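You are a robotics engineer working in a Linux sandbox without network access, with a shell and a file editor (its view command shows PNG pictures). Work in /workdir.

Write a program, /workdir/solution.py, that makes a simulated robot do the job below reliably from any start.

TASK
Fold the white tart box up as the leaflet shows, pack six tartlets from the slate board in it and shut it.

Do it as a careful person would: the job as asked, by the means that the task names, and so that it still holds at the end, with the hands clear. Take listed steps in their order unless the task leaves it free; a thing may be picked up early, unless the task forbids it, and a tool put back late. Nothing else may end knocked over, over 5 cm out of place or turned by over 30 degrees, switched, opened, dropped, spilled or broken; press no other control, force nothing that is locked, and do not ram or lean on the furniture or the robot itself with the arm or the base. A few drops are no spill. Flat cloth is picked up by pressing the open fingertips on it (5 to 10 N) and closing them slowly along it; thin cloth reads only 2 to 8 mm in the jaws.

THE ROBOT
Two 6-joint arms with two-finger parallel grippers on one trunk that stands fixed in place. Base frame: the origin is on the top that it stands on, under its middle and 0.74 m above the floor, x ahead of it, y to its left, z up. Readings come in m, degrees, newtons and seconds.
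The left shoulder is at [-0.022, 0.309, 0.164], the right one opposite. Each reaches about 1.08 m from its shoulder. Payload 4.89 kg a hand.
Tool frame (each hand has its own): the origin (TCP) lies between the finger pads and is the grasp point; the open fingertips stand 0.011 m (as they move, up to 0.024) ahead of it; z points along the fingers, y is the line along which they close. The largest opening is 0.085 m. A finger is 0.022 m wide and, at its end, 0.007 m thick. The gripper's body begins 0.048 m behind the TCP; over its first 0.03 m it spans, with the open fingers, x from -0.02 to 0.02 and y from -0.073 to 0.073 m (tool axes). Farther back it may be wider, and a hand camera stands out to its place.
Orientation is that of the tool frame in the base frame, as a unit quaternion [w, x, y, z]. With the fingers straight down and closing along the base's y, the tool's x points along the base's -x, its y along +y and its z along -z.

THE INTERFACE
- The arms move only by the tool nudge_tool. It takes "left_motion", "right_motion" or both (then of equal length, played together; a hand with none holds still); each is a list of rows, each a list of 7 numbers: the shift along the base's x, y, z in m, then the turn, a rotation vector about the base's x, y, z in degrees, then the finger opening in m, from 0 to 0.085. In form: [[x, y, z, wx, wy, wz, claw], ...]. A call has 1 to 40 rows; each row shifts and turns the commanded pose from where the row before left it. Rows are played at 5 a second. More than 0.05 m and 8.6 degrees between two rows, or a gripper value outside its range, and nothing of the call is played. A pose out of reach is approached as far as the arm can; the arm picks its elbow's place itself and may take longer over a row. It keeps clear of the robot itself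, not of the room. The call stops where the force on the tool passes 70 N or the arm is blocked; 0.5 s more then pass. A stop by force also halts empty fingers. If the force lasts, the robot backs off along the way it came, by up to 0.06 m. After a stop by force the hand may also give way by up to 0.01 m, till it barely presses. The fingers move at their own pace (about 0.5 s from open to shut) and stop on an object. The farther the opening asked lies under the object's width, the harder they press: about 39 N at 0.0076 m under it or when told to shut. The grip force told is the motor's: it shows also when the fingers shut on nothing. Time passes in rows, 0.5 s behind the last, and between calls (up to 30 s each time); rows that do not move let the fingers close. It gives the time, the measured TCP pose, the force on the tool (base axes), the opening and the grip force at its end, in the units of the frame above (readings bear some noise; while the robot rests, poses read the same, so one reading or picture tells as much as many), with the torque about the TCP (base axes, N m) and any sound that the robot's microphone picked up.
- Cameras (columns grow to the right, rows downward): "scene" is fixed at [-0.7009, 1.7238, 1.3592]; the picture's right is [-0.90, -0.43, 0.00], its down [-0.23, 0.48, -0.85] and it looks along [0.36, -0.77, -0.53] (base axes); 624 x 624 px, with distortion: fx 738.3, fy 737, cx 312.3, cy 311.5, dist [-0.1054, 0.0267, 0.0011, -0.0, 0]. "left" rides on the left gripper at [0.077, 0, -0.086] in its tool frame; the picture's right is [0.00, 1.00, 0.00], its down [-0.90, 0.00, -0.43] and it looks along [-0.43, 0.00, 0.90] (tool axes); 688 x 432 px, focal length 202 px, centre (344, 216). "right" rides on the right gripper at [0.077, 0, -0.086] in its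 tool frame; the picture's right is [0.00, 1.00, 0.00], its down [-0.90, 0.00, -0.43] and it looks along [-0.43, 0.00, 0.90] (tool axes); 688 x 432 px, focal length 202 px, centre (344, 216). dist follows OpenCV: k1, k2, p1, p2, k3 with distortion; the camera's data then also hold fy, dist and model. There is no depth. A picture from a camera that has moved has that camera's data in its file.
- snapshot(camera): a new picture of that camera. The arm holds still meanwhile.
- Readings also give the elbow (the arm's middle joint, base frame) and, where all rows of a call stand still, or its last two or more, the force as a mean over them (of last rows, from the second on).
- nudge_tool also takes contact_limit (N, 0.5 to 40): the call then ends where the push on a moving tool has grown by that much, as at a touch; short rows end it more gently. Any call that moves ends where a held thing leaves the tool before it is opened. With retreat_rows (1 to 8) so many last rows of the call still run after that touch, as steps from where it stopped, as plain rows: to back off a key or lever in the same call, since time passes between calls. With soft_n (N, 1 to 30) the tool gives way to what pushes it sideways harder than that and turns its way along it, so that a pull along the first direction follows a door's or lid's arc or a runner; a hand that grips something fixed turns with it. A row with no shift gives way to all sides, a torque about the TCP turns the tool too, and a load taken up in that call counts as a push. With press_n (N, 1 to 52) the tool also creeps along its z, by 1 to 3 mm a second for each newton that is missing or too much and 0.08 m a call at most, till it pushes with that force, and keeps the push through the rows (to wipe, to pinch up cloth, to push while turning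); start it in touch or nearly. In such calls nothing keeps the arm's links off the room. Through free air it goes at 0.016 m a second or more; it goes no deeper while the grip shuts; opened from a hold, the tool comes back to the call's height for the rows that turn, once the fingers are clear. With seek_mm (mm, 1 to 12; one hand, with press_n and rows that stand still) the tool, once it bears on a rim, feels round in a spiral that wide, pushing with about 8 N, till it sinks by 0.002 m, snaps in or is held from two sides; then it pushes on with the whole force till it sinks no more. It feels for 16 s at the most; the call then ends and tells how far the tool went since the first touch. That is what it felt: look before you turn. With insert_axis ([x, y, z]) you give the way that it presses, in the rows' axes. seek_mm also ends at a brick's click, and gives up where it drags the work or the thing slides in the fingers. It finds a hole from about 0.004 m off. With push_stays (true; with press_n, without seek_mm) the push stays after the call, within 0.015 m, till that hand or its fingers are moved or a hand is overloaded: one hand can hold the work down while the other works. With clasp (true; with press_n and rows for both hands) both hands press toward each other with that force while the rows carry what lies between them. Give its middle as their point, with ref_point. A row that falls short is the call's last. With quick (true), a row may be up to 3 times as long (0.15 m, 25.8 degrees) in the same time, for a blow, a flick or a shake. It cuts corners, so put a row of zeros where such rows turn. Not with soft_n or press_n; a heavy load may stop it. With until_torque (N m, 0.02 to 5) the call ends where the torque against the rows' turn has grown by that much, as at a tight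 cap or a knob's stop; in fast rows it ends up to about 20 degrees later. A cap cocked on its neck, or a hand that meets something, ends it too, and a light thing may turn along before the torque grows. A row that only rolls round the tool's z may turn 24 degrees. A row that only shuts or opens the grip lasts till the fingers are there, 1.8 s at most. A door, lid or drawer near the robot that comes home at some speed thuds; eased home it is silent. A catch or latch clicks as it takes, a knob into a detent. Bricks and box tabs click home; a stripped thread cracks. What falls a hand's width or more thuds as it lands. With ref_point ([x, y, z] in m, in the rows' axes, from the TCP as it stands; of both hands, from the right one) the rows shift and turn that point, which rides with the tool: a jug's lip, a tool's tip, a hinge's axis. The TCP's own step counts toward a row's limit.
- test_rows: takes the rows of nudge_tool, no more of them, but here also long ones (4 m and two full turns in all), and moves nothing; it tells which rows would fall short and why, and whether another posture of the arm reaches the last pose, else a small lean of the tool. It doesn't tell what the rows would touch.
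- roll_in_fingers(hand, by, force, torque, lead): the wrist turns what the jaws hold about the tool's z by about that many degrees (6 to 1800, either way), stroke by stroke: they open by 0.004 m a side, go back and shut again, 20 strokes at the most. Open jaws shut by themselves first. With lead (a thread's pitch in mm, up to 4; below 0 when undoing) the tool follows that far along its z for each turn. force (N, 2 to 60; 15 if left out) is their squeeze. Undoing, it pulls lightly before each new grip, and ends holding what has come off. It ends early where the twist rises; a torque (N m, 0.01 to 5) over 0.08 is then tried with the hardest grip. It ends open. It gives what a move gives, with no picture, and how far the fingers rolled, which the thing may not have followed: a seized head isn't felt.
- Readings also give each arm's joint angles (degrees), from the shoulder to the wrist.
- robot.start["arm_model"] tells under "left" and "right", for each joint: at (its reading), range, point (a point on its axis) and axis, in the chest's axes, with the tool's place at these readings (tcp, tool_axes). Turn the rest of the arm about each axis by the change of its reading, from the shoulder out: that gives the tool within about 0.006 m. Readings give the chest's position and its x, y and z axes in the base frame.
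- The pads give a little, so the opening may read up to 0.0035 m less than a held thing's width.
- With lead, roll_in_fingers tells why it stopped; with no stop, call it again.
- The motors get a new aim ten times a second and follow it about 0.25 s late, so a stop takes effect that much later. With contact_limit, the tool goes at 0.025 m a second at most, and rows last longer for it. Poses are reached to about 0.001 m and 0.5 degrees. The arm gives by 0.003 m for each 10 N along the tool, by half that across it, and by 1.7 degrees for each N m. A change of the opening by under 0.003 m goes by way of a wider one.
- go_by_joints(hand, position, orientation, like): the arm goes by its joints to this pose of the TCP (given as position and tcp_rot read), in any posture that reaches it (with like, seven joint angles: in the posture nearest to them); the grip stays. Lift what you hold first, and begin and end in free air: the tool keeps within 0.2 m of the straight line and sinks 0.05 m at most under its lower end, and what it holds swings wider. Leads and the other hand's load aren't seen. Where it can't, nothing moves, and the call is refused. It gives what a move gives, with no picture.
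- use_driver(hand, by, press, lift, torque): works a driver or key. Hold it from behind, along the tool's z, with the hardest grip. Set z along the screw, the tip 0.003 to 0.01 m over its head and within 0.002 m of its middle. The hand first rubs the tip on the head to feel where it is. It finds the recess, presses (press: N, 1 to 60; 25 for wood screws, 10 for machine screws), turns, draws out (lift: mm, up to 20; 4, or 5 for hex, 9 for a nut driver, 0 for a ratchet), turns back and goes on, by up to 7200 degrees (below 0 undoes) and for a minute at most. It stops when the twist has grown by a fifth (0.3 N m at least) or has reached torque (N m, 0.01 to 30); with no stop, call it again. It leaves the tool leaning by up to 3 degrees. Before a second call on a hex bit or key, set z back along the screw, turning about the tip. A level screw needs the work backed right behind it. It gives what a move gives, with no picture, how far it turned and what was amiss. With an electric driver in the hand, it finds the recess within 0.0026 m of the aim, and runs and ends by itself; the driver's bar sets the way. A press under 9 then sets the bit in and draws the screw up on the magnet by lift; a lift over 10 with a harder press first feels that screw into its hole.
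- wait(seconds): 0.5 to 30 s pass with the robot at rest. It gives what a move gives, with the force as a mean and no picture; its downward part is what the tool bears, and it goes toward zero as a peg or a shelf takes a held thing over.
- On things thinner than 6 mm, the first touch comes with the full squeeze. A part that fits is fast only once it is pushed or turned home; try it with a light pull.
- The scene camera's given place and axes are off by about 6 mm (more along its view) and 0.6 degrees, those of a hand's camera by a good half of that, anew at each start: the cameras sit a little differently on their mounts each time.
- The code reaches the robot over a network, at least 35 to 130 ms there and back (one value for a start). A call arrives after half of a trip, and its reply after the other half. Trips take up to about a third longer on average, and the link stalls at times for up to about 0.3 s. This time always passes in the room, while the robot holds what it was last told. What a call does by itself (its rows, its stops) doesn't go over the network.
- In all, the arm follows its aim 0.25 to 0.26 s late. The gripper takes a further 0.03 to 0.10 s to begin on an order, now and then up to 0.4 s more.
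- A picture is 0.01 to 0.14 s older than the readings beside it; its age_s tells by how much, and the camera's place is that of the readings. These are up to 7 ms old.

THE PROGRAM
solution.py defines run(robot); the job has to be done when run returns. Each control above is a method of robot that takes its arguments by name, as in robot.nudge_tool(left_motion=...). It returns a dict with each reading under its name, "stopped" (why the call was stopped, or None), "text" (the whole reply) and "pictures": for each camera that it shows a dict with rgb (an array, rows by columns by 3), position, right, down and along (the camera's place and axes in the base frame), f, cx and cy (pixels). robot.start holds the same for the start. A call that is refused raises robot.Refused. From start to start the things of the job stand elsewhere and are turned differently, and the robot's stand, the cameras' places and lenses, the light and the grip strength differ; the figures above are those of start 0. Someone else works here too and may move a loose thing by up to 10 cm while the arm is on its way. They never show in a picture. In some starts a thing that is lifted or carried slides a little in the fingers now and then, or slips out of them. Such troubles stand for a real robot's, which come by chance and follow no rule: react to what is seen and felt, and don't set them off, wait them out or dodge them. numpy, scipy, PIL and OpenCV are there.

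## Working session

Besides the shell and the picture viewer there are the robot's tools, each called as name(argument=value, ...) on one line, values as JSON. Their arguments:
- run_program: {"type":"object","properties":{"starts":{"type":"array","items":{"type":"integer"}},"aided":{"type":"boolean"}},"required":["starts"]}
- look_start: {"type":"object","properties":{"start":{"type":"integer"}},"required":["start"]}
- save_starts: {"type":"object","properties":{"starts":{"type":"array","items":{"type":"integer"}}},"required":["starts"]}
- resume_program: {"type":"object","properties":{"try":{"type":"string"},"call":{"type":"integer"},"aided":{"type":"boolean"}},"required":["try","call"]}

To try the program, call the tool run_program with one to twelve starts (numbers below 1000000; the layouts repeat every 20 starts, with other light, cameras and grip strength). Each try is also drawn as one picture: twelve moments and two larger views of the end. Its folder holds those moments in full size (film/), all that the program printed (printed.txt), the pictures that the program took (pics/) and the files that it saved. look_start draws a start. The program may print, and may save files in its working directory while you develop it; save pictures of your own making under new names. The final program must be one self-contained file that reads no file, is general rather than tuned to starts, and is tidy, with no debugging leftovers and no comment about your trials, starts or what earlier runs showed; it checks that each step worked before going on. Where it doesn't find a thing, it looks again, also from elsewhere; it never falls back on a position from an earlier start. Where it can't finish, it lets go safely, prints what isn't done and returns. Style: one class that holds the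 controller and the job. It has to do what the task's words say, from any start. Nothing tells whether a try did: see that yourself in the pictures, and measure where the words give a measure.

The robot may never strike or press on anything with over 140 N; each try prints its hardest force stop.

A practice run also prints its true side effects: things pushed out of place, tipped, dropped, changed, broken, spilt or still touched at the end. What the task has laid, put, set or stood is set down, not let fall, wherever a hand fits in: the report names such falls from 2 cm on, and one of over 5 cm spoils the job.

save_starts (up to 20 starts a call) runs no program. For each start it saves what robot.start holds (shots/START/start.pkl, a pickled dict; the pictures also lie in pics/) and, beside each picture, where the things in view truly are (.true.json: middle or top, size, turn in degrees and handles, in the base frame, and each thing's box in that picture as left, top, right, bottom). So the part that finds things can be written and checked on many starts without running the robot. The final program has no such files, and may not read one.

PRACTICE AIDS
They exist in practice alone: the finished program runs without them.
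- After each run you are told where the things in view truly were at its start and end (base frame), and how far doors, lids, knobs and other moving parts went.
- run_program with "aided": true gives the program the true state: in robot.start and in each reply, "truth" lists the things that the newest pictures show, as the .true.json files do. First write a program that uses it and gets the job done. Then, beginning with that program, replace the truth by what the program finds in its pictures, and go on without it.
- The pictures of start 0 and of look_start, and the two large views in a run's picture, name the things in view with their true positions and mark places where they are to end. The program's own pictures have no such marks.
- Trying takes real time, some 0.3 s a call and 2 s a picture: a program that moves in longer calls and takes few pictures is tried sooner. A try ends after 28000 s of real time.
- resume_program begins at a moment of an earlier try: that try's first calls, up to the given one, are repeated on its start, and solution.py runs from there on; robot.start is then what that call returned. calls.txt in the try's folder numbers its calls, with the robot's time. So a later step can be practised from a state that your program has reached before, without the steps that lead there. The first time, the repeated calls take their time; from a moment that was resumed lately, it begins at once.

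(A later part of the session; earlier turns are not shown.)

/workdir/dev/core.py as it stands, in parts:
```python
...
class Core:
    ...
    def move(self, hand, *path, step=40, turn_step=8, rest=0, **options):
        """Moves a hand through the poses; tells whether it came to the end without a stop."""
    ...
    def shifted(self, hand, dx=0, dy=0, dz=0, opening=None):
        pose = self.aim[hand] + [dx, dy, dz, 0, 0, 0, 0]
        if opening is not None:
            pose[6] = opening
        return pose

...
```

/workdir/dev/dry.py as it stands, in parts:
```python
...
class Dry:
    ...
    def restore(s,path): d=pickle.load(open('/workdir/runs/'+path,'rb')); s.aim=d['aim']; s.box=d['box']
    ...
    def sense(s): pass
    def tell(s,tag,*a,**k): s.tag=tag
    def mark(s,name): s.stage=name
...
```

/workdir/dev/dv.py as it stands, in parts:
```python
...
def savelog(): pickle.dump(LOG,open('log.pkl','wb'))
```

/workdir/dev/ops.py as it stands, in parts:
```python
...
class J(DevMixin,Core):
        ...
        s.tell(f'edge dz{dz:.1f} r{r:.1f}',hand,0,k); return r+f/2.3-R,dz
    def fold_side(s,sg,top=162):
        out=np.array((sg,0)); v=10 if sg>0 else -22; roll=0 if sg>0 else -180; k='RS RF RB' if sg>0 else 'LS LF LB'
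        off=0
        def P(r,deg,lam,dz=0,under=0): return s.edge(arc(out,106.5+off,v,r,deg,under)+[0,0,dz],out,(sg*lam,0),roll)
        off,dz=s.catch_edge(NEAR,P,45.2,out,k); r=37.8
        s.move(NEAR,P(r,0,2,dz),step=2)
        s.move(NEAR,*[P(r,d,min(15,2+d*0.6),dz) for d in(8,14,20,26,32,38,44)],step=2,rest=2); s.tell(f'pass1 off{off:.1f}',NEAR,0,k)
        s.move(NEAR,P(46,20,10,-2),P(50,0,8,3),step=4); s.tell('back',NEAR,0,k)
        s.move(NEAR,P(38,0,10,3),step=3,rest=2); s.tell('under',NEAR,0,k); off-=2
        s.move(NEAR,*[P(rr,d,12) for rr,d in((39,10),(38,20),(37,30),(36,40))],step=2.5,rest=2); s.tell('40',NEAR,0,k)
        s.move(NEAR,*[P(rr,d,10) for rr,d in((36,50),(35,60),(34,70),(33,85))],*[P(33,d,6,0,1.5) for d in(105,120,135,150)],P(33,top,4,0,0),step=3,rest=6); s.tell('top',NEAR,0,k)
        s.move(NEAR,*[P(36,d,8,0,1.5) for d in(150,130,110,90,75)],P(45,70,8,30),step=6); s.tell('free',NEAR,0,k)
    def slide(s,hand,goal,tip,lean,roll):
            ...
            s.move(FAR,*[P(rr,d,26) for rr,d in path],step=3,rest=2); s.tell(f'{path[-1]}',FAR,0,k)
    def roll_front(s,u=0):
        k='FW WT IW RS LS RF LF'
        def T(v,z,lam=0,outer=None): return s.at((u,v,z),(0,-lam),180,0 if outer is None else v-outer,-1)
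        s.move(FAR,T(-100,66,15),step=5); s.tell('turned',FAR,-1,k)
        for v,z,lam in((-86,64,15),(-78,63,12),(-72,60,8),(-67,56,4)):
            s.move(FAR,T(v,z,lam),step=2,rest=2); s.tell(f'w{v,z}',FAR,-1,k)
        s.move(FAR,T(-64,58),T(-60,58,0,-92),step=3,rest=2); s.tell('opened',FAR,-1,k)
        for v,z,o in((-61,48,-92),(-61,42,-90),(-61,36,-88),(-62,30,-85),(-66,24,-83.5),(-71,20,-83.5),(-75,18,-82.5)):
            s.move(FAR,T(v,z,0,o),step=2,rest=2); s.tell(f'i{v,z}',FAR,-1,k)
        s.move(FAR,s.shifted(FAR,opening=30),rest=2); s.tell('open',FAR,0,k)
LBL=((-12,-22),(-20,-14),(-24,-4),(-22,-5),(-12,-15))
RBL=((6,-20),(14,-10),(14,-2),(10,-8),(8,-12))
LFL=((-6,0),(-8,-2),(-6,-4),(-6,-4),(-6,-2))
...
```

View /workdir/start0/pics/000_scene.png

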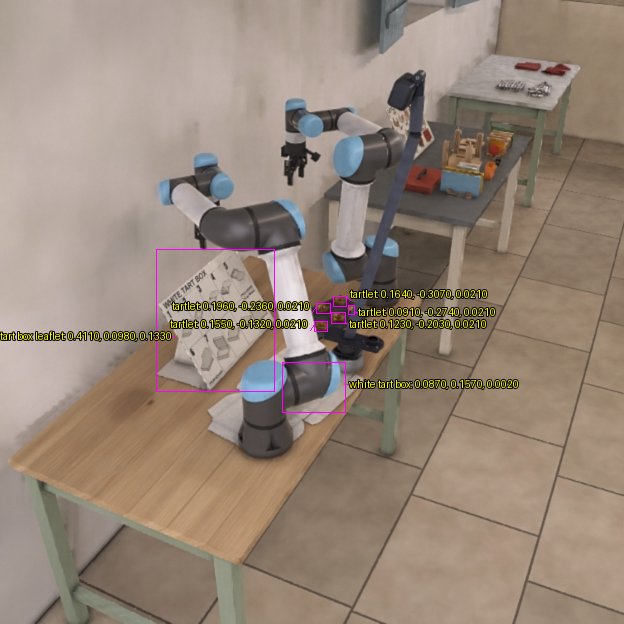

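View /workdir/runs/031_start13/film.png

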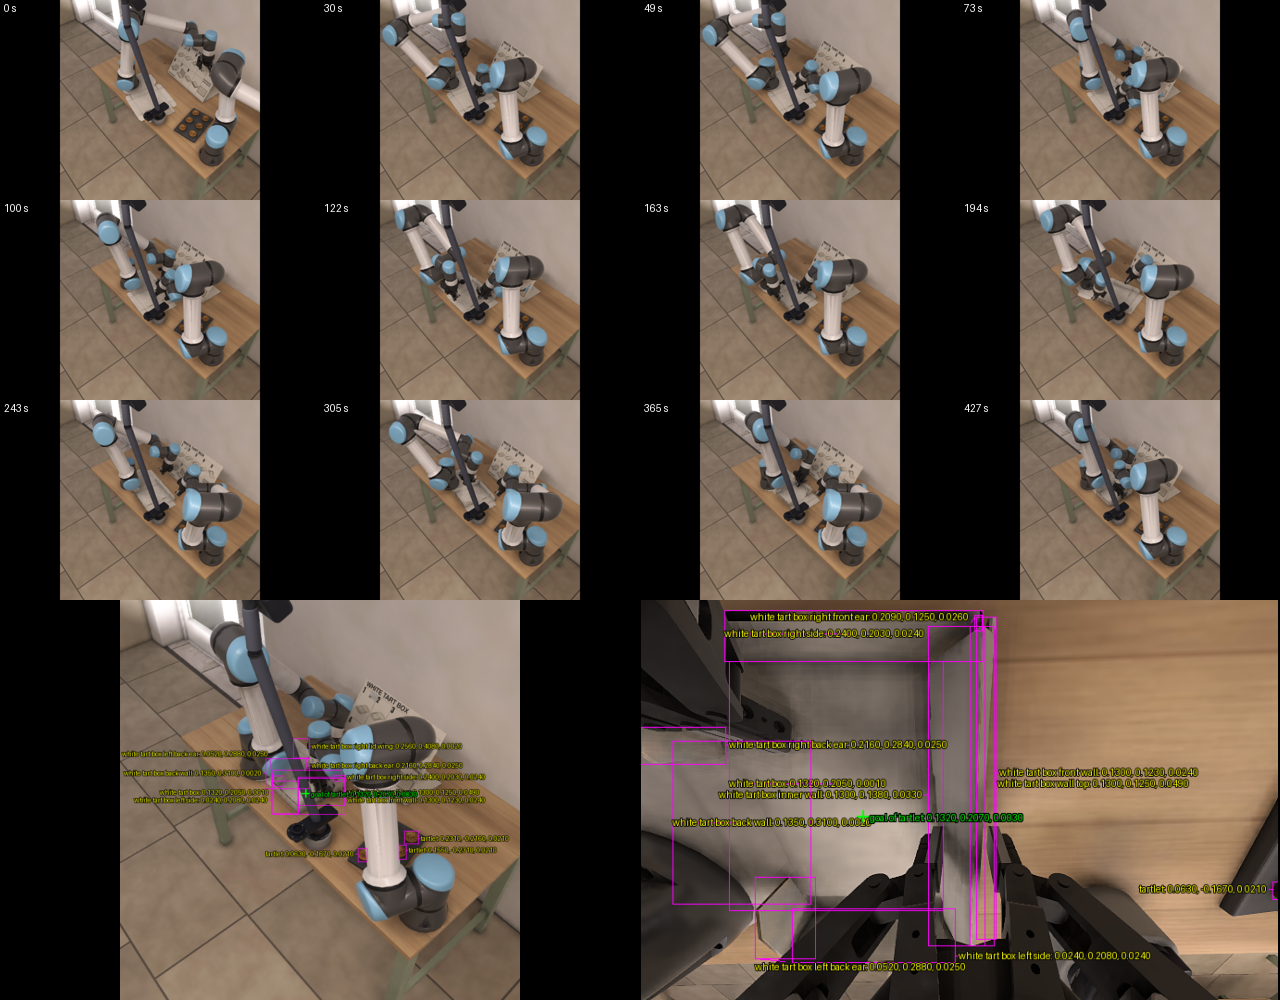

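```bash
cd /workdir; python - <<'E'
import re
s=open('dev/ops.py').read()
s=s.replace("def fold_side(s,sg,top=162)","def fold_side(s,sg,top=140)").replace("for d in(105,120,135,150)]","for d in(105,120,132)]").replace("for d in(150,130,110,90,75)]","for d in(130,110,90,75)]")
a=s.index("    def roll_front"); b=s.index("LBL=")
s=s[:a]+'''    def roll_front(s,u=0):
        k='FW WT IW RS LS RF LF'
        def T(v,z,lam=0,outer=None): return s.at((u,v,z),(0,-lam),180,0 if outer is None else (v-outer)/cs(lam)[0],-1)
        s.move(FAR,T(-100,68,15),step=5); s.tell('turned',FAR,-1,k)
        for path in(((-86,72,15),(-73,69,15)),((-64,62,10),(-59,55,5)),((-59,50,0),),((-74,49,0),),((-75,43,0),),((-75,38,0),),((-74,34,0),)):
            s.move(FAR,*[T(*p) for p in path],step=3,rest=2); s.tell(f'w{path[-1]}',FAR,-1,k)
        s.move(FAR,T(-72,44,5),T(-62,45,20),step=3,rest=2); s.tell('leaned',FAR,-1,k)
        s.move(FAR,T(-60,45,20,-88),step=3,rest=2); s.tell('opened',FAR,-1,k)
        for p in((-60,38,20,-84),(-63,29,12,-83),(-68,21,5,-83),(-72,16,0,-83),(-75,12,0,-81),(-78,8,0,-78)):
            s.move(FAR,T(*p),step=2,rest=3); s.tell(f'i{p}',FAR,-1,k)
        s.move(FAR,s.shifted(FAR,opening=24),rest=2); s.tell('open',FAR,0,k)
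'''+s[b:]
open('dev/ops.py','w').write(s)
E
cat > solution.py <<'E'
import sys; sys.path.insert(0,'/workdir/dev')
from ops import *
def run(robot):
    s=J(robot); s.restore('031_start13/state_raised.pkl'); s.sense()
    s.roll_front(); s.mark('rolled'); savelog()
E
python dev/dry.py 8; grep -n "" runs/031_start13/calls.txt | sed -n '200,206p' | cut -c1-200
```

```text
:roll_front far leaf 6 [130, 144, 74, 0, 0, 180, 0]
17 calls
200:200 393.4 s nudge_tool
201:201 395.7 s nudge_tool
202:202 399.5 s nudge_tool
203:203 403.6 s nudge_tool
204:204 405.6 s nudge_tool
205:205 408.2 s nudge_tool
206:206 409.9 s nudge_tool
```

resume_program(try="031_start13", call=203, aided=true)

```text
start 13: the program ran to its end; ended at 443 s after 17 calls; force stops 0; side effects: tart box is still touched; tart box roll is still touched; tart box inner is still touched; picture: runs/034_start13/film.png
truly, at the start (base frame, m): white tart box middle [0.066, 0.167, 0.002], turned -11.0 degrees; tartlet middle [0.216, -0.138, 0.021], turned 109.0 degrees; white tart box inside top [0.066, 0.169, 0.003], turned -11.0 degrees; tartlet middle [0.231, -0.216, 0.021], turned 156.0 degrees; tartlet middle [0.155, -0.231, 0.021], turned 62.0 degrees; tartlet middle [0.078, -0.246, 0.021], turned -32.0 degrees; tartlet middle [0.063, -0.167, 0.021], turned -79.0 degrees; tartlet middle [0.14, -0.152, 0.021], turned 15.0 degrees; tart box leaflet middle [0.451, 0.106, 0.133], turned -95.0 degrees; white tart box right front ear middle [0.171, 0.037, 0.002], turned to -0.0 degrees (shut 90.0, open 0.0); white tart box right side middle [0.192, 0.142, 0.002], turned to 0.0 degrees (shut 90.0, open 0.0); slate board middle [0.147, -0.192, 0.006], turned -79.0 degrees; white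 tart box right back ear middle [0.213, 0.243, 0.002], turned to 0.0 degrees (shut 90.0, open 0.0); white tart box wall top middle [0.04, 0.04, 0.002], turned to -0.0 degrees (shut 90.0, open 0.0); white tart box inner wall middle [0.035, 0.015, 0.002], turned to 0.0 degrees (shut 90.0, open 0.0); white tart box front wall middle [0.045, 0.065, 0.002], turned to -0.0 degrees (shut 90.0, open 0.0)
truly, at the end (base frame, m): white tart box middle [0.132, 0.205, 0.001], turned -1.0 degrees; white tart box inside top [0.132, 0.206, 0.003], turned -1.0 degrees; tartlet middle [0.231, -0.216, 0.021], turned 156.0 degrees; tartlet middle [0.155, -0.231, 0.021], turned 62.0 degrees; tartlet middle [0.063, -0.167, 0.021], turned -79.0 degrees; white tart box wall top middle [0.13, 0.125, 0.047], turned to 77.1 degrees (shut 90.0, open 0.0); white tart box inner wall middle [0.13, 0.141, 0.03], turned to 68.4 degrees (shut 90.0, open 0.0); white tart box front wall middle [0.13, 0.122, 0.024], turned to 88.0 degrees (shut 90.0, open 0.0); white tart box right back ear middle [0.216, 0.283, 0.025], turned to 84.9 degrees (shut 90.0, open 0.0); white tart box right side middle [0.239, 0.202, 0.024], turned to 88.0 degrees (shut 90.0, open 0.0); white tart box left front ear middle [0.051, 0.128, 0.025], turned to 89.8 degrees (shut 90.0, open 0.0); white tart box right front ear middle [0.209, 0.125, 0.025], turned to 89.9 degrees (shut 90.0, open 0.0); white tart box back wall middle [0.134, 0.309, 0.002], turned to 0.3 degrees (shut 90.0, open 0.0); white tart box left side middle [0.025, 0.207, 0.024], turned to 88.0 degrees (shut 90.0, open 0.0); white tart box left back ear middle [0.052, 0.287, 0.025], turned to 84.9 degrees (shut 90.0, open 0.0); white tart box right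 lid wing middle [0.256, 0.408, 0.002], turned to 0.0 degrees (shut 90.0, open 0.0)
truly, parts that move: white tart box right front ear turns from 90 (shut) to 0 (open) degrees: -0 at the start, -0 to 142.1 on the way, 89.9 at the end; white tart box right side turns from 90 (shut) to 0 (open) degrees: 0 at the start, 0 to 90.8 on the way, 88 at the end; white tart box right back ear turns from 90 (shut) to 0 (open) degrees: 0 at the start, 0 to 84.9 on the way, 84.9 at the end; white tart box wall top turns from 90 (shut) to 0 (open) degrees: -0 at the start, -0 to 83.6 on the way, 77.1 at the end; white tart box inner wall turns from 90 (shut) to 0 (open) degrees: 0 at the start, 0 to 82.6 on the way, 68.4 at the end; white tart box front wall turns from 90 (shut) to 0 (open) degrees: -0 at the start, -0 to 98.7 on the way, 88 at the end; white tart box back wall turns from 90 (shut) to 0 (open) degrees: 0.2 at the start, 0.2 to 0.3 on the way, 0.3 at the end; white tart box left back ear turns from 90 (shut) to 0 (open) degrees: 85 at the start, 84.9 to 85 on the way, 84.9 at the end
1:turned [-1.8, -100.7, 67.1] F[0.2, -1.8, 0.5] w0.2 FW=75 WT=4 IW=20 RS=79 LS=80 RF=87 LF=86 [131.8, 206.2, -1.5] 
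2:w(-73, 69, 15) [-2.4, -74.2, 68.5] F[1.2, -3.1, 1.1] w0.2 FW=92 WT=7 IW=22 RS=79 LS=79 RF=100 LF=101 [131.8, 206.0, -1.5] 
3:w(-59, 55, 5) [-1.6, -58.7, 58.4] F[0.2, -1.8, 8.6] w0.2 FW=99 WT=23 IW=39 RS=76 LS=72 RF=142 LF=129 [131.8, 206.0, -1.6] 
4:w(-59, 50, 0) [-1.7, -57.6, 55.3] F[0.6, 2.1, 12.8] w0.2 FW=98 WT=31 IW=40 RS=75 LS=72 RF=135 LF=125 [131.8, 206.0, -1.6] 
5:w(-74, 49, 0) [-1.4, -71.3, 56.1] F[0.9, 2.5, 17.2] w0.2 FW=83 WT=43 IW=41 RS=75 LS=72 RF=102 LF=108 [131.8, 205.8, -1.6] 
6:w(-75, 43, 0) [-1.4, -71.1, 55.2] F[-0.5, 3.3, 27.9] w0.2 FW=83 WT=45 IW=41 RS=76 LS=73 RF=102 LF=109 [131.8, 205.8, -1.6] 
7:w(-75, 38, 0) [-1.3, -70.0, 53.0] F[-1.8, 4.8, 33.1] w0.2 FW=83 WT=51 IW=40 RS=79 LS=77 RF=106 LF=113 [131.8, 205.8, -1.6] 
8:w(-74, 34, 0) [-1.5, -71.6, 47.0] F[-1.5, -2.3, 31.8] w0.2 FW=78 WT=84 IW=26 RS=91 LS=92 RF=103 LF=113 [131.8, 205.8, -1.6] 
9:leaned [-1.3, -61.3, 48.1] F[-0.1, -0.8, 8.4] w0.2 FW=89 WT=77 IW=26 RS=90 LS=91 RF=108 LF=114 [131.8, 205.8, -1.6] 
10:opened [-1.6, -58.6, 49.3] F[1.6, 0.9, 8.2] w33.6 FW=74 WT=76 IW=32 RS=87 LS=87 RF=88 LF=90 [131.8, 205.8, -1.6] 
11:i(-60, 38, 20, -84) [-2.1, -57.6, 43.8] F[1.5, -0.8, 13.1] w30.1 FW=80 WT=82 IW=34 RS=90 LS=90 RF=90 LF=92 [131.8, 205.8, -1.6] 
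12:i(-63, 29, 12, -83) [-2.2, -57.5, 38.3] F[-2.8, 3.1, 20.3] w25.5 FW=82 WT=73 IW=55 RS=90 LS=91 RF=89 LF=90 [131.8, 205.8, -1.6] 
13:i(-68, 21, 5, -83) [-2.1, -56.6, 32.7] F[-1.0, 8.5, 24.1] w27.4 FW=85 WT=71 IW=68 RS=90 LS=91 RF=89 LF=89 [131.8, 205.4, -1.4] 
14:i(-72, 16, 0, -83) [-1.8, -55.7, 22.7] F[-0.2, 13.7, 13.9] w33.2 FW=87 WT=73 IW=80 RS=90 LS=91 RF=89 LF=90 [131.8, 205.2, -1.5] 
15:i(-75, 12, 0, -81) [-2.0, -55.7, 17.5] F[0.3, 8.7, 9.4] w37.7 FW=88 WT=77 IW=83 RS=90 LS=91 RF=90 LF=90 [131.8, 204.6, -1.3] 
16:i(-78, 8, 0, -78) [-1.8, -48.5, 14.9] F[-0.2, 2.3, 6.0] w56.9 FW=88 WT=78 IW=73 RS=88 LS=88 RF=89 LF=89 [131.8, 204.6, -1.3] 
17:open [-1.8, -75.5, 18.3] F[0.4, -0.4, 4.2] w56.9 FW=88 WT=77 IW=68 RS=88 LS=88 RF=90 LF=90 [131.8, 204.6, -1.3] 
== rolled at call 17
```

View /workdir/runs/034_start13/film.png

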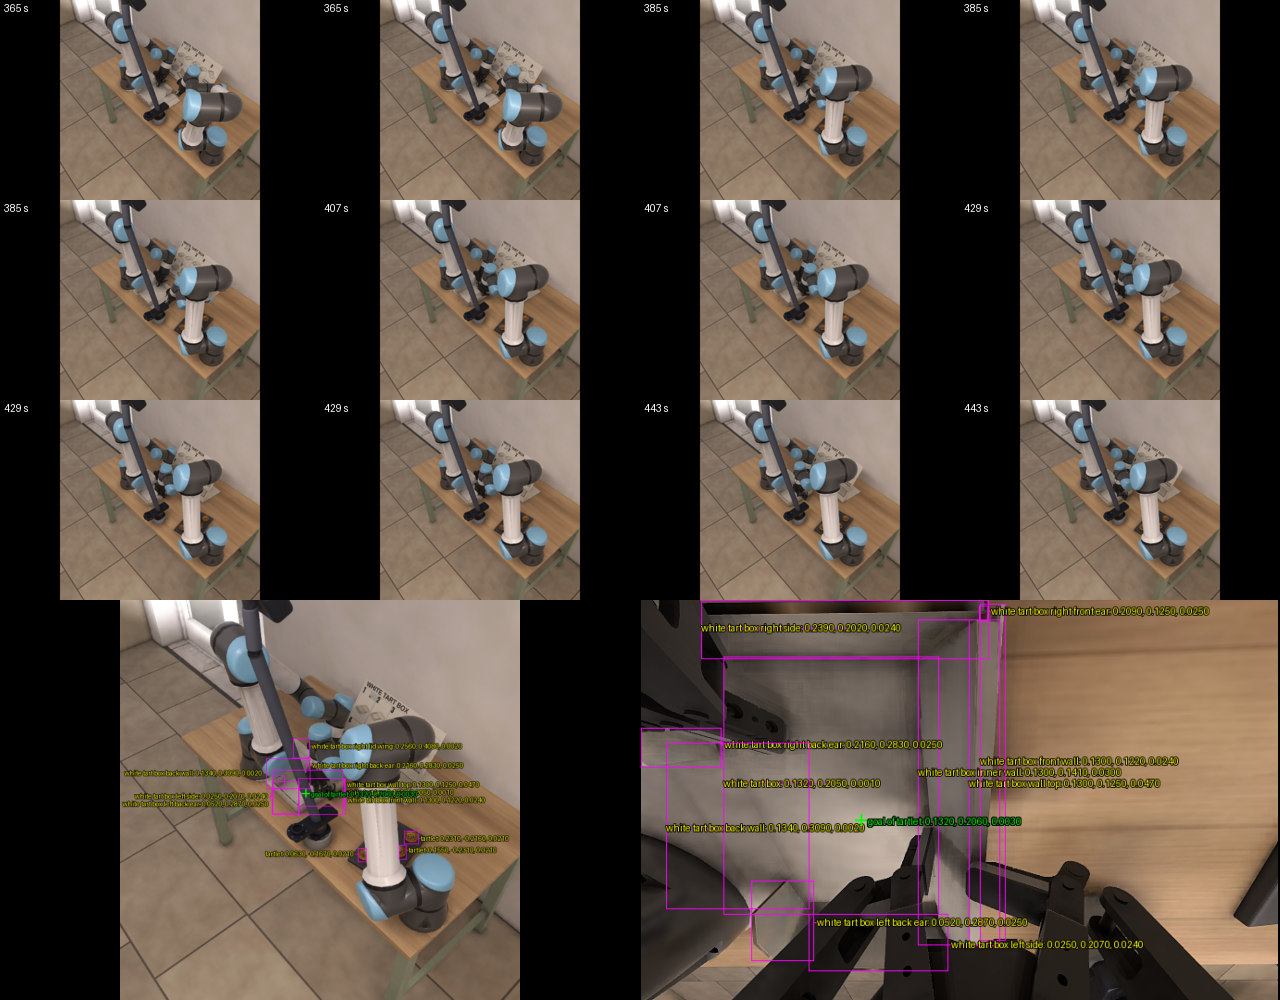

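```bash
ls /workdir/runs/034_start13 /workdir/runs/034_start13/film
```

```text
/workdir/runs/034_start13:
calls.txt
film
film.png
log.pkl
printed.txt
solution.py
state_rolled.pkl

/workdir/runs/034_start13/film:
00_365s.png
01_365s.png
02_385s.png
03_385s.png
04_385s.png
05_407s.png
06_407s.png
07_429s.png
08_429s.png
09_429s.png
10_443s.png
11_443s.png
```

```bash
cd /workdir; python - <<'E'
s=open('dev/ops.py').read()
a=s.index("    def roll_front"); b=s.index("LBL=")
s=s[:a]+'''    def roll_front(s,u=0):
        k='FW WT IW RS LS RF LF'
        def T(v,z,lam=0,outer=None): return s.at((u,v,z),(0,-lam),180,0 if outer is None else (v-outer)/cs(lam)[0],-1)
        s.move(FAR,T(-98,75,18),step=5); s.tell('turned',FAR,-1,k)
        for path in(((-80,79,18),(-68,76,15)),((-65,65,10),),((-67,53,3),),((-73,47,0),),((-73,40,0),(-71,33,0))):
            s.move(FAR,*[T(*p) for p in path],step=3,rest=2); s.tell(f'w{path[-1]}',FAR,-1,k)
        s.move(FAR,T(-70,44),T(-60,52,-5),step=3,rest=1); s.tell('eased',FAR,-1,k)
        s.move(FAR,T(-60,52,-5,-99),step=3,rest=1); s.tell('opened',FAR,-1,k)
        for p in((-60,49,12,-97),(-60,45,15,-85),(-61,37,12,-83),(-64,28,8,-83),(-69,20,3,-83),(-74,15,0,-82),(-78,9,0,-78)):
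            s.move(FAR,T(*p),step=2,rest=2); s.tell(f'i{p}',FAR,-1,k)
        s.move(FAR,s.shifted(FAR,opening=28),rest=2); s.tell('open',FAR,0,k)
'''+s[b:]
open('dev/ops.py','w').write(s)
E
python dev/dry.py 5
```

```text
16 calls
```

resume_program(try="031_start13", call=203, aided=true)

```text
start 13: the program ran to its end; ended at 438 s after 16 calls; force stops 0; side effects: tart box is still touched; tart box inner is still touched; picture: runs/035_start13/film.png
truly, at the start (base frame, m): white tart box middle [0.066, 0.167, 0.002], turned -11.0 degrees; tartlet middle [0.216, -0.138, 0.021], turned 109.0 degrees; white tart box inside top [0.066, 0.169, 0.003], turned -11.0 degrees; tartlet middle [0.231, -0.216, 0.021], turned 156.0 degrees; tartlet middle [0.155, -0.231, 0.021], turned 62.0 degrees; tartlet middle [0.078, -0.246, 0.021], turned -32.0 degrees; tartlet middle [0.063, -0.167, 0.021], turned -79.0 degrees; tartlet middle [0.14, -0.152, 0.021], turned 15.0 degrees; tart box leaflet middle [0.451, 0.106, 0.133], turned -95.0 degrees; white tart box right front ear middle [0.171, 0.037, 0.002], turned to -0.0 degrees (shut 90.0, open 0.0); white tart box right side middle [0.192, 0.142, 0.002], turned to 0.0 degrees (shut 90.0, open 0.0); slate board middle [0.147, -0.192, 0.006], turned -79.0 degrees; white tart box right back ear middle [0.213, 0.243, 0.002], turned to 0.0 degrees (shut 90.0, open 0.0); white tart box wall top middle [0.04, 0.04, 0.002], turned to -0.0 degrees (shut 90.0, open 0.0); white tart box inner wall middle [0.035, 0.015, 0.002], turned to 0.0 degrees (shut 90.0, open 0.0); white tart box front wall middle [0.045, 0.065, 0.002], turned to -0.0 degrees (shut 90.0, open 0.0)
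truly, at the end (base frame, m): white tart box middle [0.132, 0.205, 0.001], turned -2.0 degrees; white tart box inside top [0.132, 0.207, 0.003], turned -2.0 degrees; tartlet middle [0.231, -0.216, 0.021], turned 156.0 degrees; tartlet middle [0.155, -0.231, 0.021], turned 62.0 degrees; tartlet middle [0.063, -0.167, 0.021], turned -79.0 degrees; white tart box wall top middle [0.13, 0.126, 0.046], turned to 93.9 degrees (shut 90.0, open 0.0); white tart box inner wall middle [0.13, 0.143, 0.029], turned to 48.7 degrees (shut 90.0, open 0.0); white tart box front wall middle [0.13, 0.123, 0.024], turned to 87.9 degrees (shut 90.0, open 0.0); white tart box right back ear middle [0.215, 0.284, 0.024], turned to 84.9 degrees (shut 90.0, open 0.0); white tart box right side middle [0.238, 0.203, 0.024], turned to 89.6 degrees (shut 90.0, open 0.0); white tart box right front ear middle [0.208, 0.125, 0.024], turned to 89.5 degrees (shut 90.0, open 0.0); white tart box left front ear middle [0.052, 0.129, 0.024], turned to 89.5 degrees (shut 90.0, open 0.0); white tart box back wall middle [0.135, 0.31, 0.002], turned to 0.3 degrees (shut 90.0, open 0.0); white tart box left side middle [0.025, 0.208, 0.024], turned to 89.6 degrees (shut 90.0, open 0.0); white tart box left back ear middle [0.053, 0.288, 0.024], turned to 84.9 degrees (shut 90.0, open 0.0); white tart box right lid wing middle [0.257, 0.408, 0.002], turned to 0.0 degrees (shut 90.0, open 0.0)
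truly, parts that move: white tart box right front ear turns from 90 (shut) to 0 (open) degrees: -0 at the start, -0 to 105 on the way, 89.5 at the end; white tart box right side turns from 90 (shut) to 0 (open) degrees: 0 at the start, 0 to 90.3 on the way, 89.6 at the end; white tart box right back ear turns from 90 (shut) to 0 (open) degrees: 0 at the start, 0 to 84.9 on the way, 84.9 at the end; white tart box wall top turns from 90 (shut) to 0 (open) degrees: -0 at the start, -0 to 98.4 on the way, 93.9 at the end; white tart box inner wall turns from 90 (shut) to 0 (open) degrees: 0 at the start, 0 to 57.2 on the way, 48.7 at the end; white tart box front wall turns from 90 (shut) to 0 (open) degrees: -0 at the start, -0 to 93 on the way, 87.9 at the end; white tart box back wall turns from 90 (shut) to 0 (open) degrees: 0.3 at the start, 0.3 to 0.3 on the way, 0.3 at the end; white tart box left front ear turns from 90 (shut) to 0 (open) degrees: 88 at the start, 86 to 105.4 on the way, 89.5 at the end
1:turned [-1.6, -98.7, 74.5] F[0.8, -1.3, 0.7] w0.2 FW=74 WT=5 IW=21 RS=79 LS=80 RF=87 LF=86 [131.8, 206.2, -1.5] 
2:w(-68, 76, 15) [-2.2, -68.3, 76.0] F[-0.2, -2.1, 0.8] w0.2 FW=92 WT=8 IW=24 RS=79 LS=79 RF=100 LF=100 [131.8, 206.0, -1.5] 
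3:w(-65, 65, 10) [-1.4, -64.1, 67.7] F[0.6, -1.2, 6.9] w0.2 FW=93 WT=13 IW=35 RS=79 LS=79 RF=104 LF=105 [131.8, 206.0, -1.6] 
4:w(-67, 53, 3) [-1.5, -65.4, 58.5] F[-1.6, 0.8, 12.3] w0.2 FW=93 WT=25 IW=41 RS=79 LS=79 RF=105 LF=105 [131.8, 206.0, -1.6] 
5:w(-73, 47, 0) [-1.3, -70.0, 55.0] F[-0.9, 2.3, 17.2] w0.2 FW=88 WT=38 IW=43 RS=79 LS=79 RF=94 LF=94 [131.8, 205.8, -1.6] 
6:w(-71, 33, 0) [-1.2, -67.7, 42.5] F[-0.4, 2.3, 18.8] w0.2 FW=87 WT=90 IW=40 RS=89 LS=89 RF=89 LF=89 [131.8, 205.8, -1.6] 
7:eased [-1.2, -60.4, 53.0] F[-0.8, 0.1, 1.7] w0.2 FW=83 WT=64 IW=28 RS=84 LS=84 RF=89 LF=89 [131.8, 205.8, -1.6] 
8:opened [-1.7, -60.1, 53.3] F[1.1, 1.4, 1.9] w39.7 FW=81 WT=65 IW=31 RS=84 LS=84 RF=88 LF=88 [131.8, 205.8, -1.6] 
9:i(-60, 49, 12, -97) [-1.9, -58.8, 51.1] F[-0.2, 0.8, 2.6] w38.8 FW=81 WT=66 IW=32 RS=84 LS=84 RF=88 LF=88 [131.8, 205.8, -1.6] 
10:i(-60, 45, 15, -85) [-1.4, -60.3, 48.3] F[-0.0, -1.4, 5.2] w25.3 FW=87 WT=66 IW=32 RS=85 LS=85 RF=94 LF=94 [131.8, 205.8, -1.6] 
11:i(-61, 37, 12, -83) [-1.0, -59.5, 39.4] F[-2.0, -1.4, 7.2] w23.9 FW=91 WT=80 IW=38 RS=88 LS=88 RF=94 LF=94 [131.8, 205.8, -1.6] 
12:i(-64, 28, 8, -83) [-0.3, -62.3, 30.7] F[-1.7, -0.9, 8.9] w21.3 FW=90 WT=97 IW=43 RS=90 LS=90 RF=92 LF=92 [131.8, 205.6, -1.4] 
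13:i(-69, 20, 3, -83) [0.2, -65.1, 25.5] F[-2.1, 0.1, 15.8] w18.5 FW=90 WT=98 IW=57 RS=90 LS=90 RF=91 LF=91 [131.8, 205.6, -1.4] 
14:i(-74, 15, 0, -82) [0.2, -65.4, 24.6] F[0.2, 3.1, 24.2] w18.5 FW=90 WT=98 IW=57 RS=90 LS=90 RF=90 LF=90 [131.8, 205.6, -1.4] 
15:i(-78, 9, 0, -78) [0.5, -64.6, 22.4] F[-1.2, 1.6, 32.7] w19.3 FW=90 WT=98 IW=57 RS=90 LS=90 RF=90 LF=90 [131.8, 205.4, -1.4] 
16:open [0.5, -73.2, 24.7] F[0.1, 2.4, 1.7] w28.4 FW=88 WT=94 IW=49 RS=90 LS=90 RF=90 LF=90 [131.8, 205.4, -1.4] 
== rolled at call 16
```

```bash
cd /workdir; python - <<'E'
import json,glob
for f in sorted(glob.glob('shots/1/pics/*.true.json'))[:3]:
    d=json.load(open(f)); 
    T=d if isinstance(d,list) else d.get('things',d)
    for t in T:
        if any(k in t['name'] for k in('inner','wall top','front wall','front ear')) or t['name']=='white tart box': print(t)
    print()
E
python -c "
from PIL import Image
im=Image.open('/workdir/runs/035_start13/film.png').crop((640,600,1280,1000)).resize((1280,800),Image.LANCZOS); im.save('/tmp/a.png')"
```

```text
{'name': 'white tart box', 'centre': [0.157, 0.199, 0.002], 'size': [0.213, 0.163, 0.003], 'yaw': -21.0, 'tilt': 0, 'foot_top_z': [0.0, 0.003], 'box': [512, 0, 568, 27]}
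{'name': 'white tart box right front ear', 'centre': [0.238, 0.053, 0.002], 'handles': [[0.226, 0.034, 0.002]], 'moves': 'turns', 'axis': [-0.93, 0.36, 0.0], 'pivot': [0.249, 0.08, 0.002], 'now': -0.0, 'shut_open': [90.0, 0.0], 'box': [418, 0, 437, 8]}

{'name': 'white tart box', 'centre': [0.157, 0.199, 0.002], 'size': [0.213, 0.163, 0.003], 'yaw': -21.0, 'tilt': 0, 'foot_top_z': [0.0, 0.003]}
{'name': 'white tart box right front ear', 'centre': [0.238, 0.053, 0.002], 'handles': [[0.226, 0.034, 0.002]], 'moves': 'turns', 'axis': [-0.93, 0.36, 0.0], 'pivot': [0.249, 0.08, 0.002], 'now': -0.0, 'shut_open': [90.0, 0.0]}

{'name': 'white tart box', 'centre': [0.157, 0.199, 0.002], 'size': [0.213, 0.163, 0.003], 'yaw': -21.0, 'tilt': 0, 'foot_top_z': [0.0, 0.003], 'box': [152, 295, 237, 350]}
{'name': 'white tart box right front ear', 'centre': [0.238, 0.053, 0.002], 'handles': [[0.226, 0.034, 0.002]], 'moves': 'turns', 'axis': [-0.93, 0.36, 0.0], 'pivot': [0.249, 0.08, 0.002], 'now': -0.0, 'shut_open': [90.0, 0.0], 'box': [238, 318, 255, 333]}
```

View /tmp/a.png

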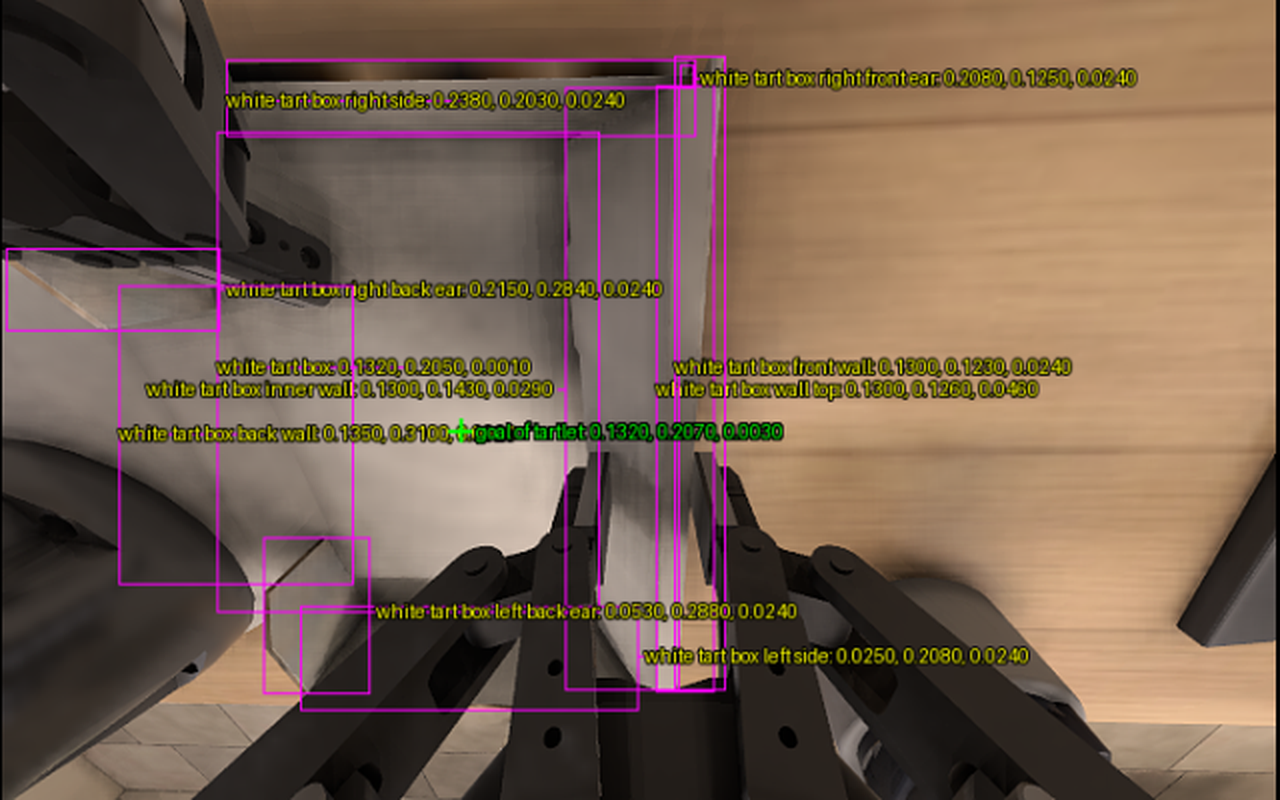

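```bash
cd /workdir; python - <<'E'
s=open('dev/ops.py').read()
a=s.index("        s.move(FAR,T(-70,44),T(-60,52,-5)"); b=s.index("LBL=")
s=s[:a]+'''        s.move(FAR,T(-70,44),T(-58,52,-5),step=3,rest=1); s.tell('eased',FAR,-1,k)
        s.move(FAR,T(-56,52,-5,-99),step=3,rest=1); s.tell('opened',FAR,-1,k)
        for p in((-54,49,12,-97),(-52,44,12,-85),(-50,30,6,-83),(-48,16,0,-83),(-49,5,0,-83),(-60,5,0,-83),(-68,5,0,-83),(-74,5,0,-82),(-78,5,0,-78)):
            s.move(FAR,T(*p),step=2.5,rest=2); s.tell(f'i{p}',FAR,-1,k)
        s.move(FAR,s.shifted(FAR,opening=16),rest=2); s.tell('open',FAR,0,k)
        for p in((-70,20,0,-86),(-78,20,0,-78),(-78,6,0,-78)):
            s.move(FAR,T(*p),step=2.5,rest=2); s.tell(f'j{p}',FAR,-1,k)
        s.move(FAR,s.shifted(FAR,opening=28),rest=2); s.tell('open',FAR,0,k)
'''+s[b:]
s=s.replace("((-73,40,0),(-71,33,0))","((-73,41,0),(-72,36,0))")
open('dev/ops.py','w').write(s)
E
python dev/dry.py 5
```

```text
22 calls
```

resume_program(try="031_start13", call=203, aided=true)

```text
start 13: the program ran to its end; ended at 449 s after 22 calls; force stops 0; side effects: tart box is still touched; picture: runs/036_start13/film.png
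truly, at the start (base frame, m): white tart box middle [0.066, 0.167, 0.002], turned -11.0 degrees; tartlet middle [0.216, -0.138, 0.021], turned 109.0 degrees; white tart box inside top [0.066, 0.169, 0.003], turned -11.0 degrees; tartlet middle [0.231, -0.216, 0.021], turned 156.0 degrees; tartlet middle [0.155, -0.231, 0.021], turned 62.0 degrees; tartlet middle [0.078, -0.246, 0.021], turned -32.0 degrees; tartlet middle [0.063, -0.167, 0.021], turned -79.0 degrees; tartlet middle [0.14, -0.152, 0.021], turned 15.0 degrees; tart box leaflet middle [0.451, 0.106, 0.133], turned -95.0 degrees; white tart box right front ear middle [0.171, 0.037, 0.002], turned to -0.0 degrees (shut 90.0, open 0.0); white tart box right side middle [0.192, 0.142, 0.002], turned to 0.0 degrees (shut 90.0, open 0.0); slate board middle [0.147, -0.192, 0.006], turned -79.0 degrees; white tart box right back ear middle [0.213, 0.243, 0.002], turned to 0.0 degrees (shut 90.0, open 0.0); white tart box wall top middle [0.04, 0.04, 0.002], turned to -0.0 degrees (shut 90.0, open 0.0); white tart box inner wall middle [0.035, 0.015, 0.002], turned to 0.0 degrees (shut 90.0, open 0.0); white tart box front wall middle [0.045, 0.065, 0.002], turned to -0.0 degrees (shut 90.0, open 0.0)
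truly, at the end (base frame, m): white tart box middle [0.132, 0.205, 0.002], turned -1.0 degrees; white tart box inside top [0.132, 0.207, 0.003], turned -1.0 degrees; tartlet middle [0.231, -0.216, 0.021], turned 156.0 degrees; tartlet middle [0.155, -0.231, 0.021], turned 62.0 degrees; tartlet middle [0.063, -0.167, 0.021], turned -79.0 degrees; white tart box wall top middle [0.13, 0.127, 0.047], turned to 76.3 degrees (shut 90.0, open 0.0); white tart box inner wall middle [0.13, 0.13, 0.026], turned to 102.6 degrees (shut 90.0, open 0.0); white tart box front wall middle [0.13, 0.123, 0.024], turned to 89.5 degrees (shut 90.0, open 0.0); white tart box right back ear middle [0.216, 0.283, 0.024], turned to 84.9 degrees (shut 90.0, open 0.0); white tart box right side middle [0.239, 0.202, 0.024], turned to 88.5 degrees (shut 90.0, open 0.0); white tart box left front ear middle [0.051, 0.129, 0.025], turned to 89.6 degrees (shut 90.0, open 0.0); white tart box right front ear middle [0.208, 0.125, 0.025], turned to 89.6 degrees (shut 90.0, open 0.0); white tart box back wall middle [0.135, 0.309, 0.002], turned to 0.4 degrees (shut 90.0, open 0.0); white tart box left side middle [0.025, 0.208, 0.024], turned to 88.5 degrees (shut 90.0, open 0.0); white tart box left back ear middle [0.052, 0.288, 0.025], turned to 84.9 degrees (shut 90.0, open 0.0); white tart box right lid wing middle [0.256, 0.408, 0.002], turned to 0.0 degrees (shut 90.0, open 0.0)
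truly, parts that move: white tart box right front ear turns from 90 (shut) to 0 (open) degrees: -0 at the start, -0 to 104.3 on the way, 89.6 at the end; white tart box right side turns from 90 (shut) to 0 (open) degrees: 0 at the start, 0 to 89.3 on the way, 88.5 at the end; white tart box right back ear turns from 90 (shut) to 0 (open) degrees: 0 at the start, 0 to 84.9 on the way, 84.9 at the end; white tart box wall top turns from 90 (shut) to 0 (open) degrees: -0 at the start, -0 to 91.8 on the way, 76.3 at the end; white tart box inner wall turns from 90 (shut) to 0 (open) degrees: 0 at the start, 0 to 109.3 on the way, 102.6 at the end; white tart box front wall turns from 90 (shut) to 0 (open) degrees: -0 at the start, -0 to 92.9 on the way, 89.5 at the end; white tart box back wall turns from 90 (shut) to 0 (open) degrees: 0.3 at the start, 0.3 to 0.4 on the way, 0.4 at the end; white tart box left front ear turns from 90 (shut) to 0 (open) degrees: 88 at the start, 86 to 104.6 on the way, 89.6 at the end
, -1.1, 6.9] w0.2 FW=93 WT=13 IW=35 RS=79 LS=79 RF=104 LF=105 [131.8, 206.0, -1.6] 
4:w(-67, 53, 3) [-1.4, -65.3, 58.2] F[0.4, 1.2, 11.7] w0.2 FW=93 WT=26 IW=41 RS=79 LS=79 RF=104 LF=104 [131.8, 206.0, -1.6] 
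5:w(-73, 47, 0) [-1.2, -69.5, 53.8] F[-0.2, 1.6, 16.4] w0.2 FW=87 WT=38 IW=51 RS=80 LS=80 RF=90 LF=90 [131.8, 205.8, -1.6] 
6:w(-72, 36, 0) [-1.5, -68.8, 46.7] F[-2.1, 3.6, 21.7] w0.2 FW=85 WT=66 IW=51 RS=86 LS=86 RF=89 LF=89 [131.8, 205.8, -1.6] 
7:eased [-0.8, -58.0, 53.0] F[0.2, -0.9, 2.2] w0.2 FW=91 WT=51 IW=36 RS=84 LS=84 RF=95 LF=95 [131.8, 205.8, -1.6] 
8:opened [-1.5, -55.8, 53.8] F[0.6, 0.9, 2.8] w44.1 FW=86 WT=54 IW=38 RS=82 LS=82 RF=91 LF=91 [131.8, 205.8, -1.6] 
9:i(-54, 49, 12, -97) [-1.7, -53.1, 50.3] F[0.1, -0.5, 3.5] w44.1 FW=89 WT=54 IW=40 RS=83 LS=83 RF=94 LF=94 [131.8, 205.8, -1.6] 
10:i(-52, 44, 12, -85) [-1.3, -51.8, 46.2] F[-0.4, 0.3, 5.5] w33.9 FW=91 WT=55 IW=45 RS=84 LS=84 RF=96 LF=96 [131.8, 205.8, -1.6] 
11:i(-50, 30, 6, -83) [-0.4, -49.4, 32.2] F[0.4, 0.8, 4.8] w33.9 FW=91 WT=69 IW=54 RS=87 LS=87 RF=94 LF=94 [131.8, 205.8, -1.6] 
12:i(-48, 16, 0, -83) [-1.2, -47.7, 17.4] F[-0.3, -0.2, 4.5] w35.7 FW=91 WT=83 IW=54 RS=89 LS=89 RF=93 LF=93 [131.8, 205.8, -1.6] 
13:i(-49, 5, 0, -83) [-1.3, -48.2, 5.6] F[-0.6, -0.2, 2.7] w35.7 FW=89 WT=90 IW=52 RS=89 LS=89 RF=91 LF=91 [131.8, 205.6, -1.4] 
14:i(-60, 5, 0, -83) [-1.4, -59.4, 4.5] F[0.3, 0.0, -1.6] w24.9 FW=89 WT=92 IW=68 RS=89 LS=89 RF=90 LF=90 [131.8, 205.6, -1.4] 
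15:i(-68, 5, 0, -83) [-1.1, -64.9, 5.2] F[0.3, 3.2, -0.5] w19.3 FW=89 WT=79 IW=88 RS=88 LS=88 RF=90 LF=90 [131.8, 205.2, -1.5] 
16:i(-74, 5, 0, -82) [-0.9, -72.3, 5.9] F[0.1, 0.3, 0.2] w11.9 FW=90 WT=70 IW=107 RS=88 LS=88 RF=90 LF=90 [131.8, 205.2, -1.5] 
17:i(-78, 5, 0, -78) [-1.2, -75.0, 6.0] F[0.1, -5.3, 3.0] w9.0 FW=90 WT=71 IW=109 RS=88 LS=88 RF=90 LF=90 [131.8, 205.2, -1.5] 
18:open [-1.2, -79.6, 6.0] F[0.1, -0.2, -0.1] w16.6 FW=90 WT=72 IW=107 RS=88 LS=88 RF=90 LF=90 [131.8, 205.2, -1.5] 
19:j(-70, 20, 0, -86) [-1.6, -69.2, 20.2] F[-0.4, -0.1, 0.0] w16.6 FW=90 WT=72 IW=106 RS=88 LS=88 RF=90 LF=90 [131.8, 205.2, -1.5] 
20:j(-78, 20, 0, -78) [-1.5, -75.0, 19.9] F[-1.9, -2.7, 0.8] w9.1 FW=90 WT=73 IW=107 RS=88 LS=88 RF=90 LF=90 [131.8, 205.2, -1.5] 
21:j(-78, 6, 0, -78) [-1.4, -74.8, 14.0] F[-1.6, -10.7, 20.9] w9.1 FW=90 WT=76 IW=104 RS=89 LS=89 RF=90 LF=90 [131.8, 205.2, -1.5] 
22:open [-1.4, -79.5, 14.7] F[0.2, -0.4, 0.4] w28.7 FW=90 WT=76 IW=103 RS=88 LS=88 RF=90 LF=90 [131.8, 205.2, -1.5] 
== rolled at call 22
```

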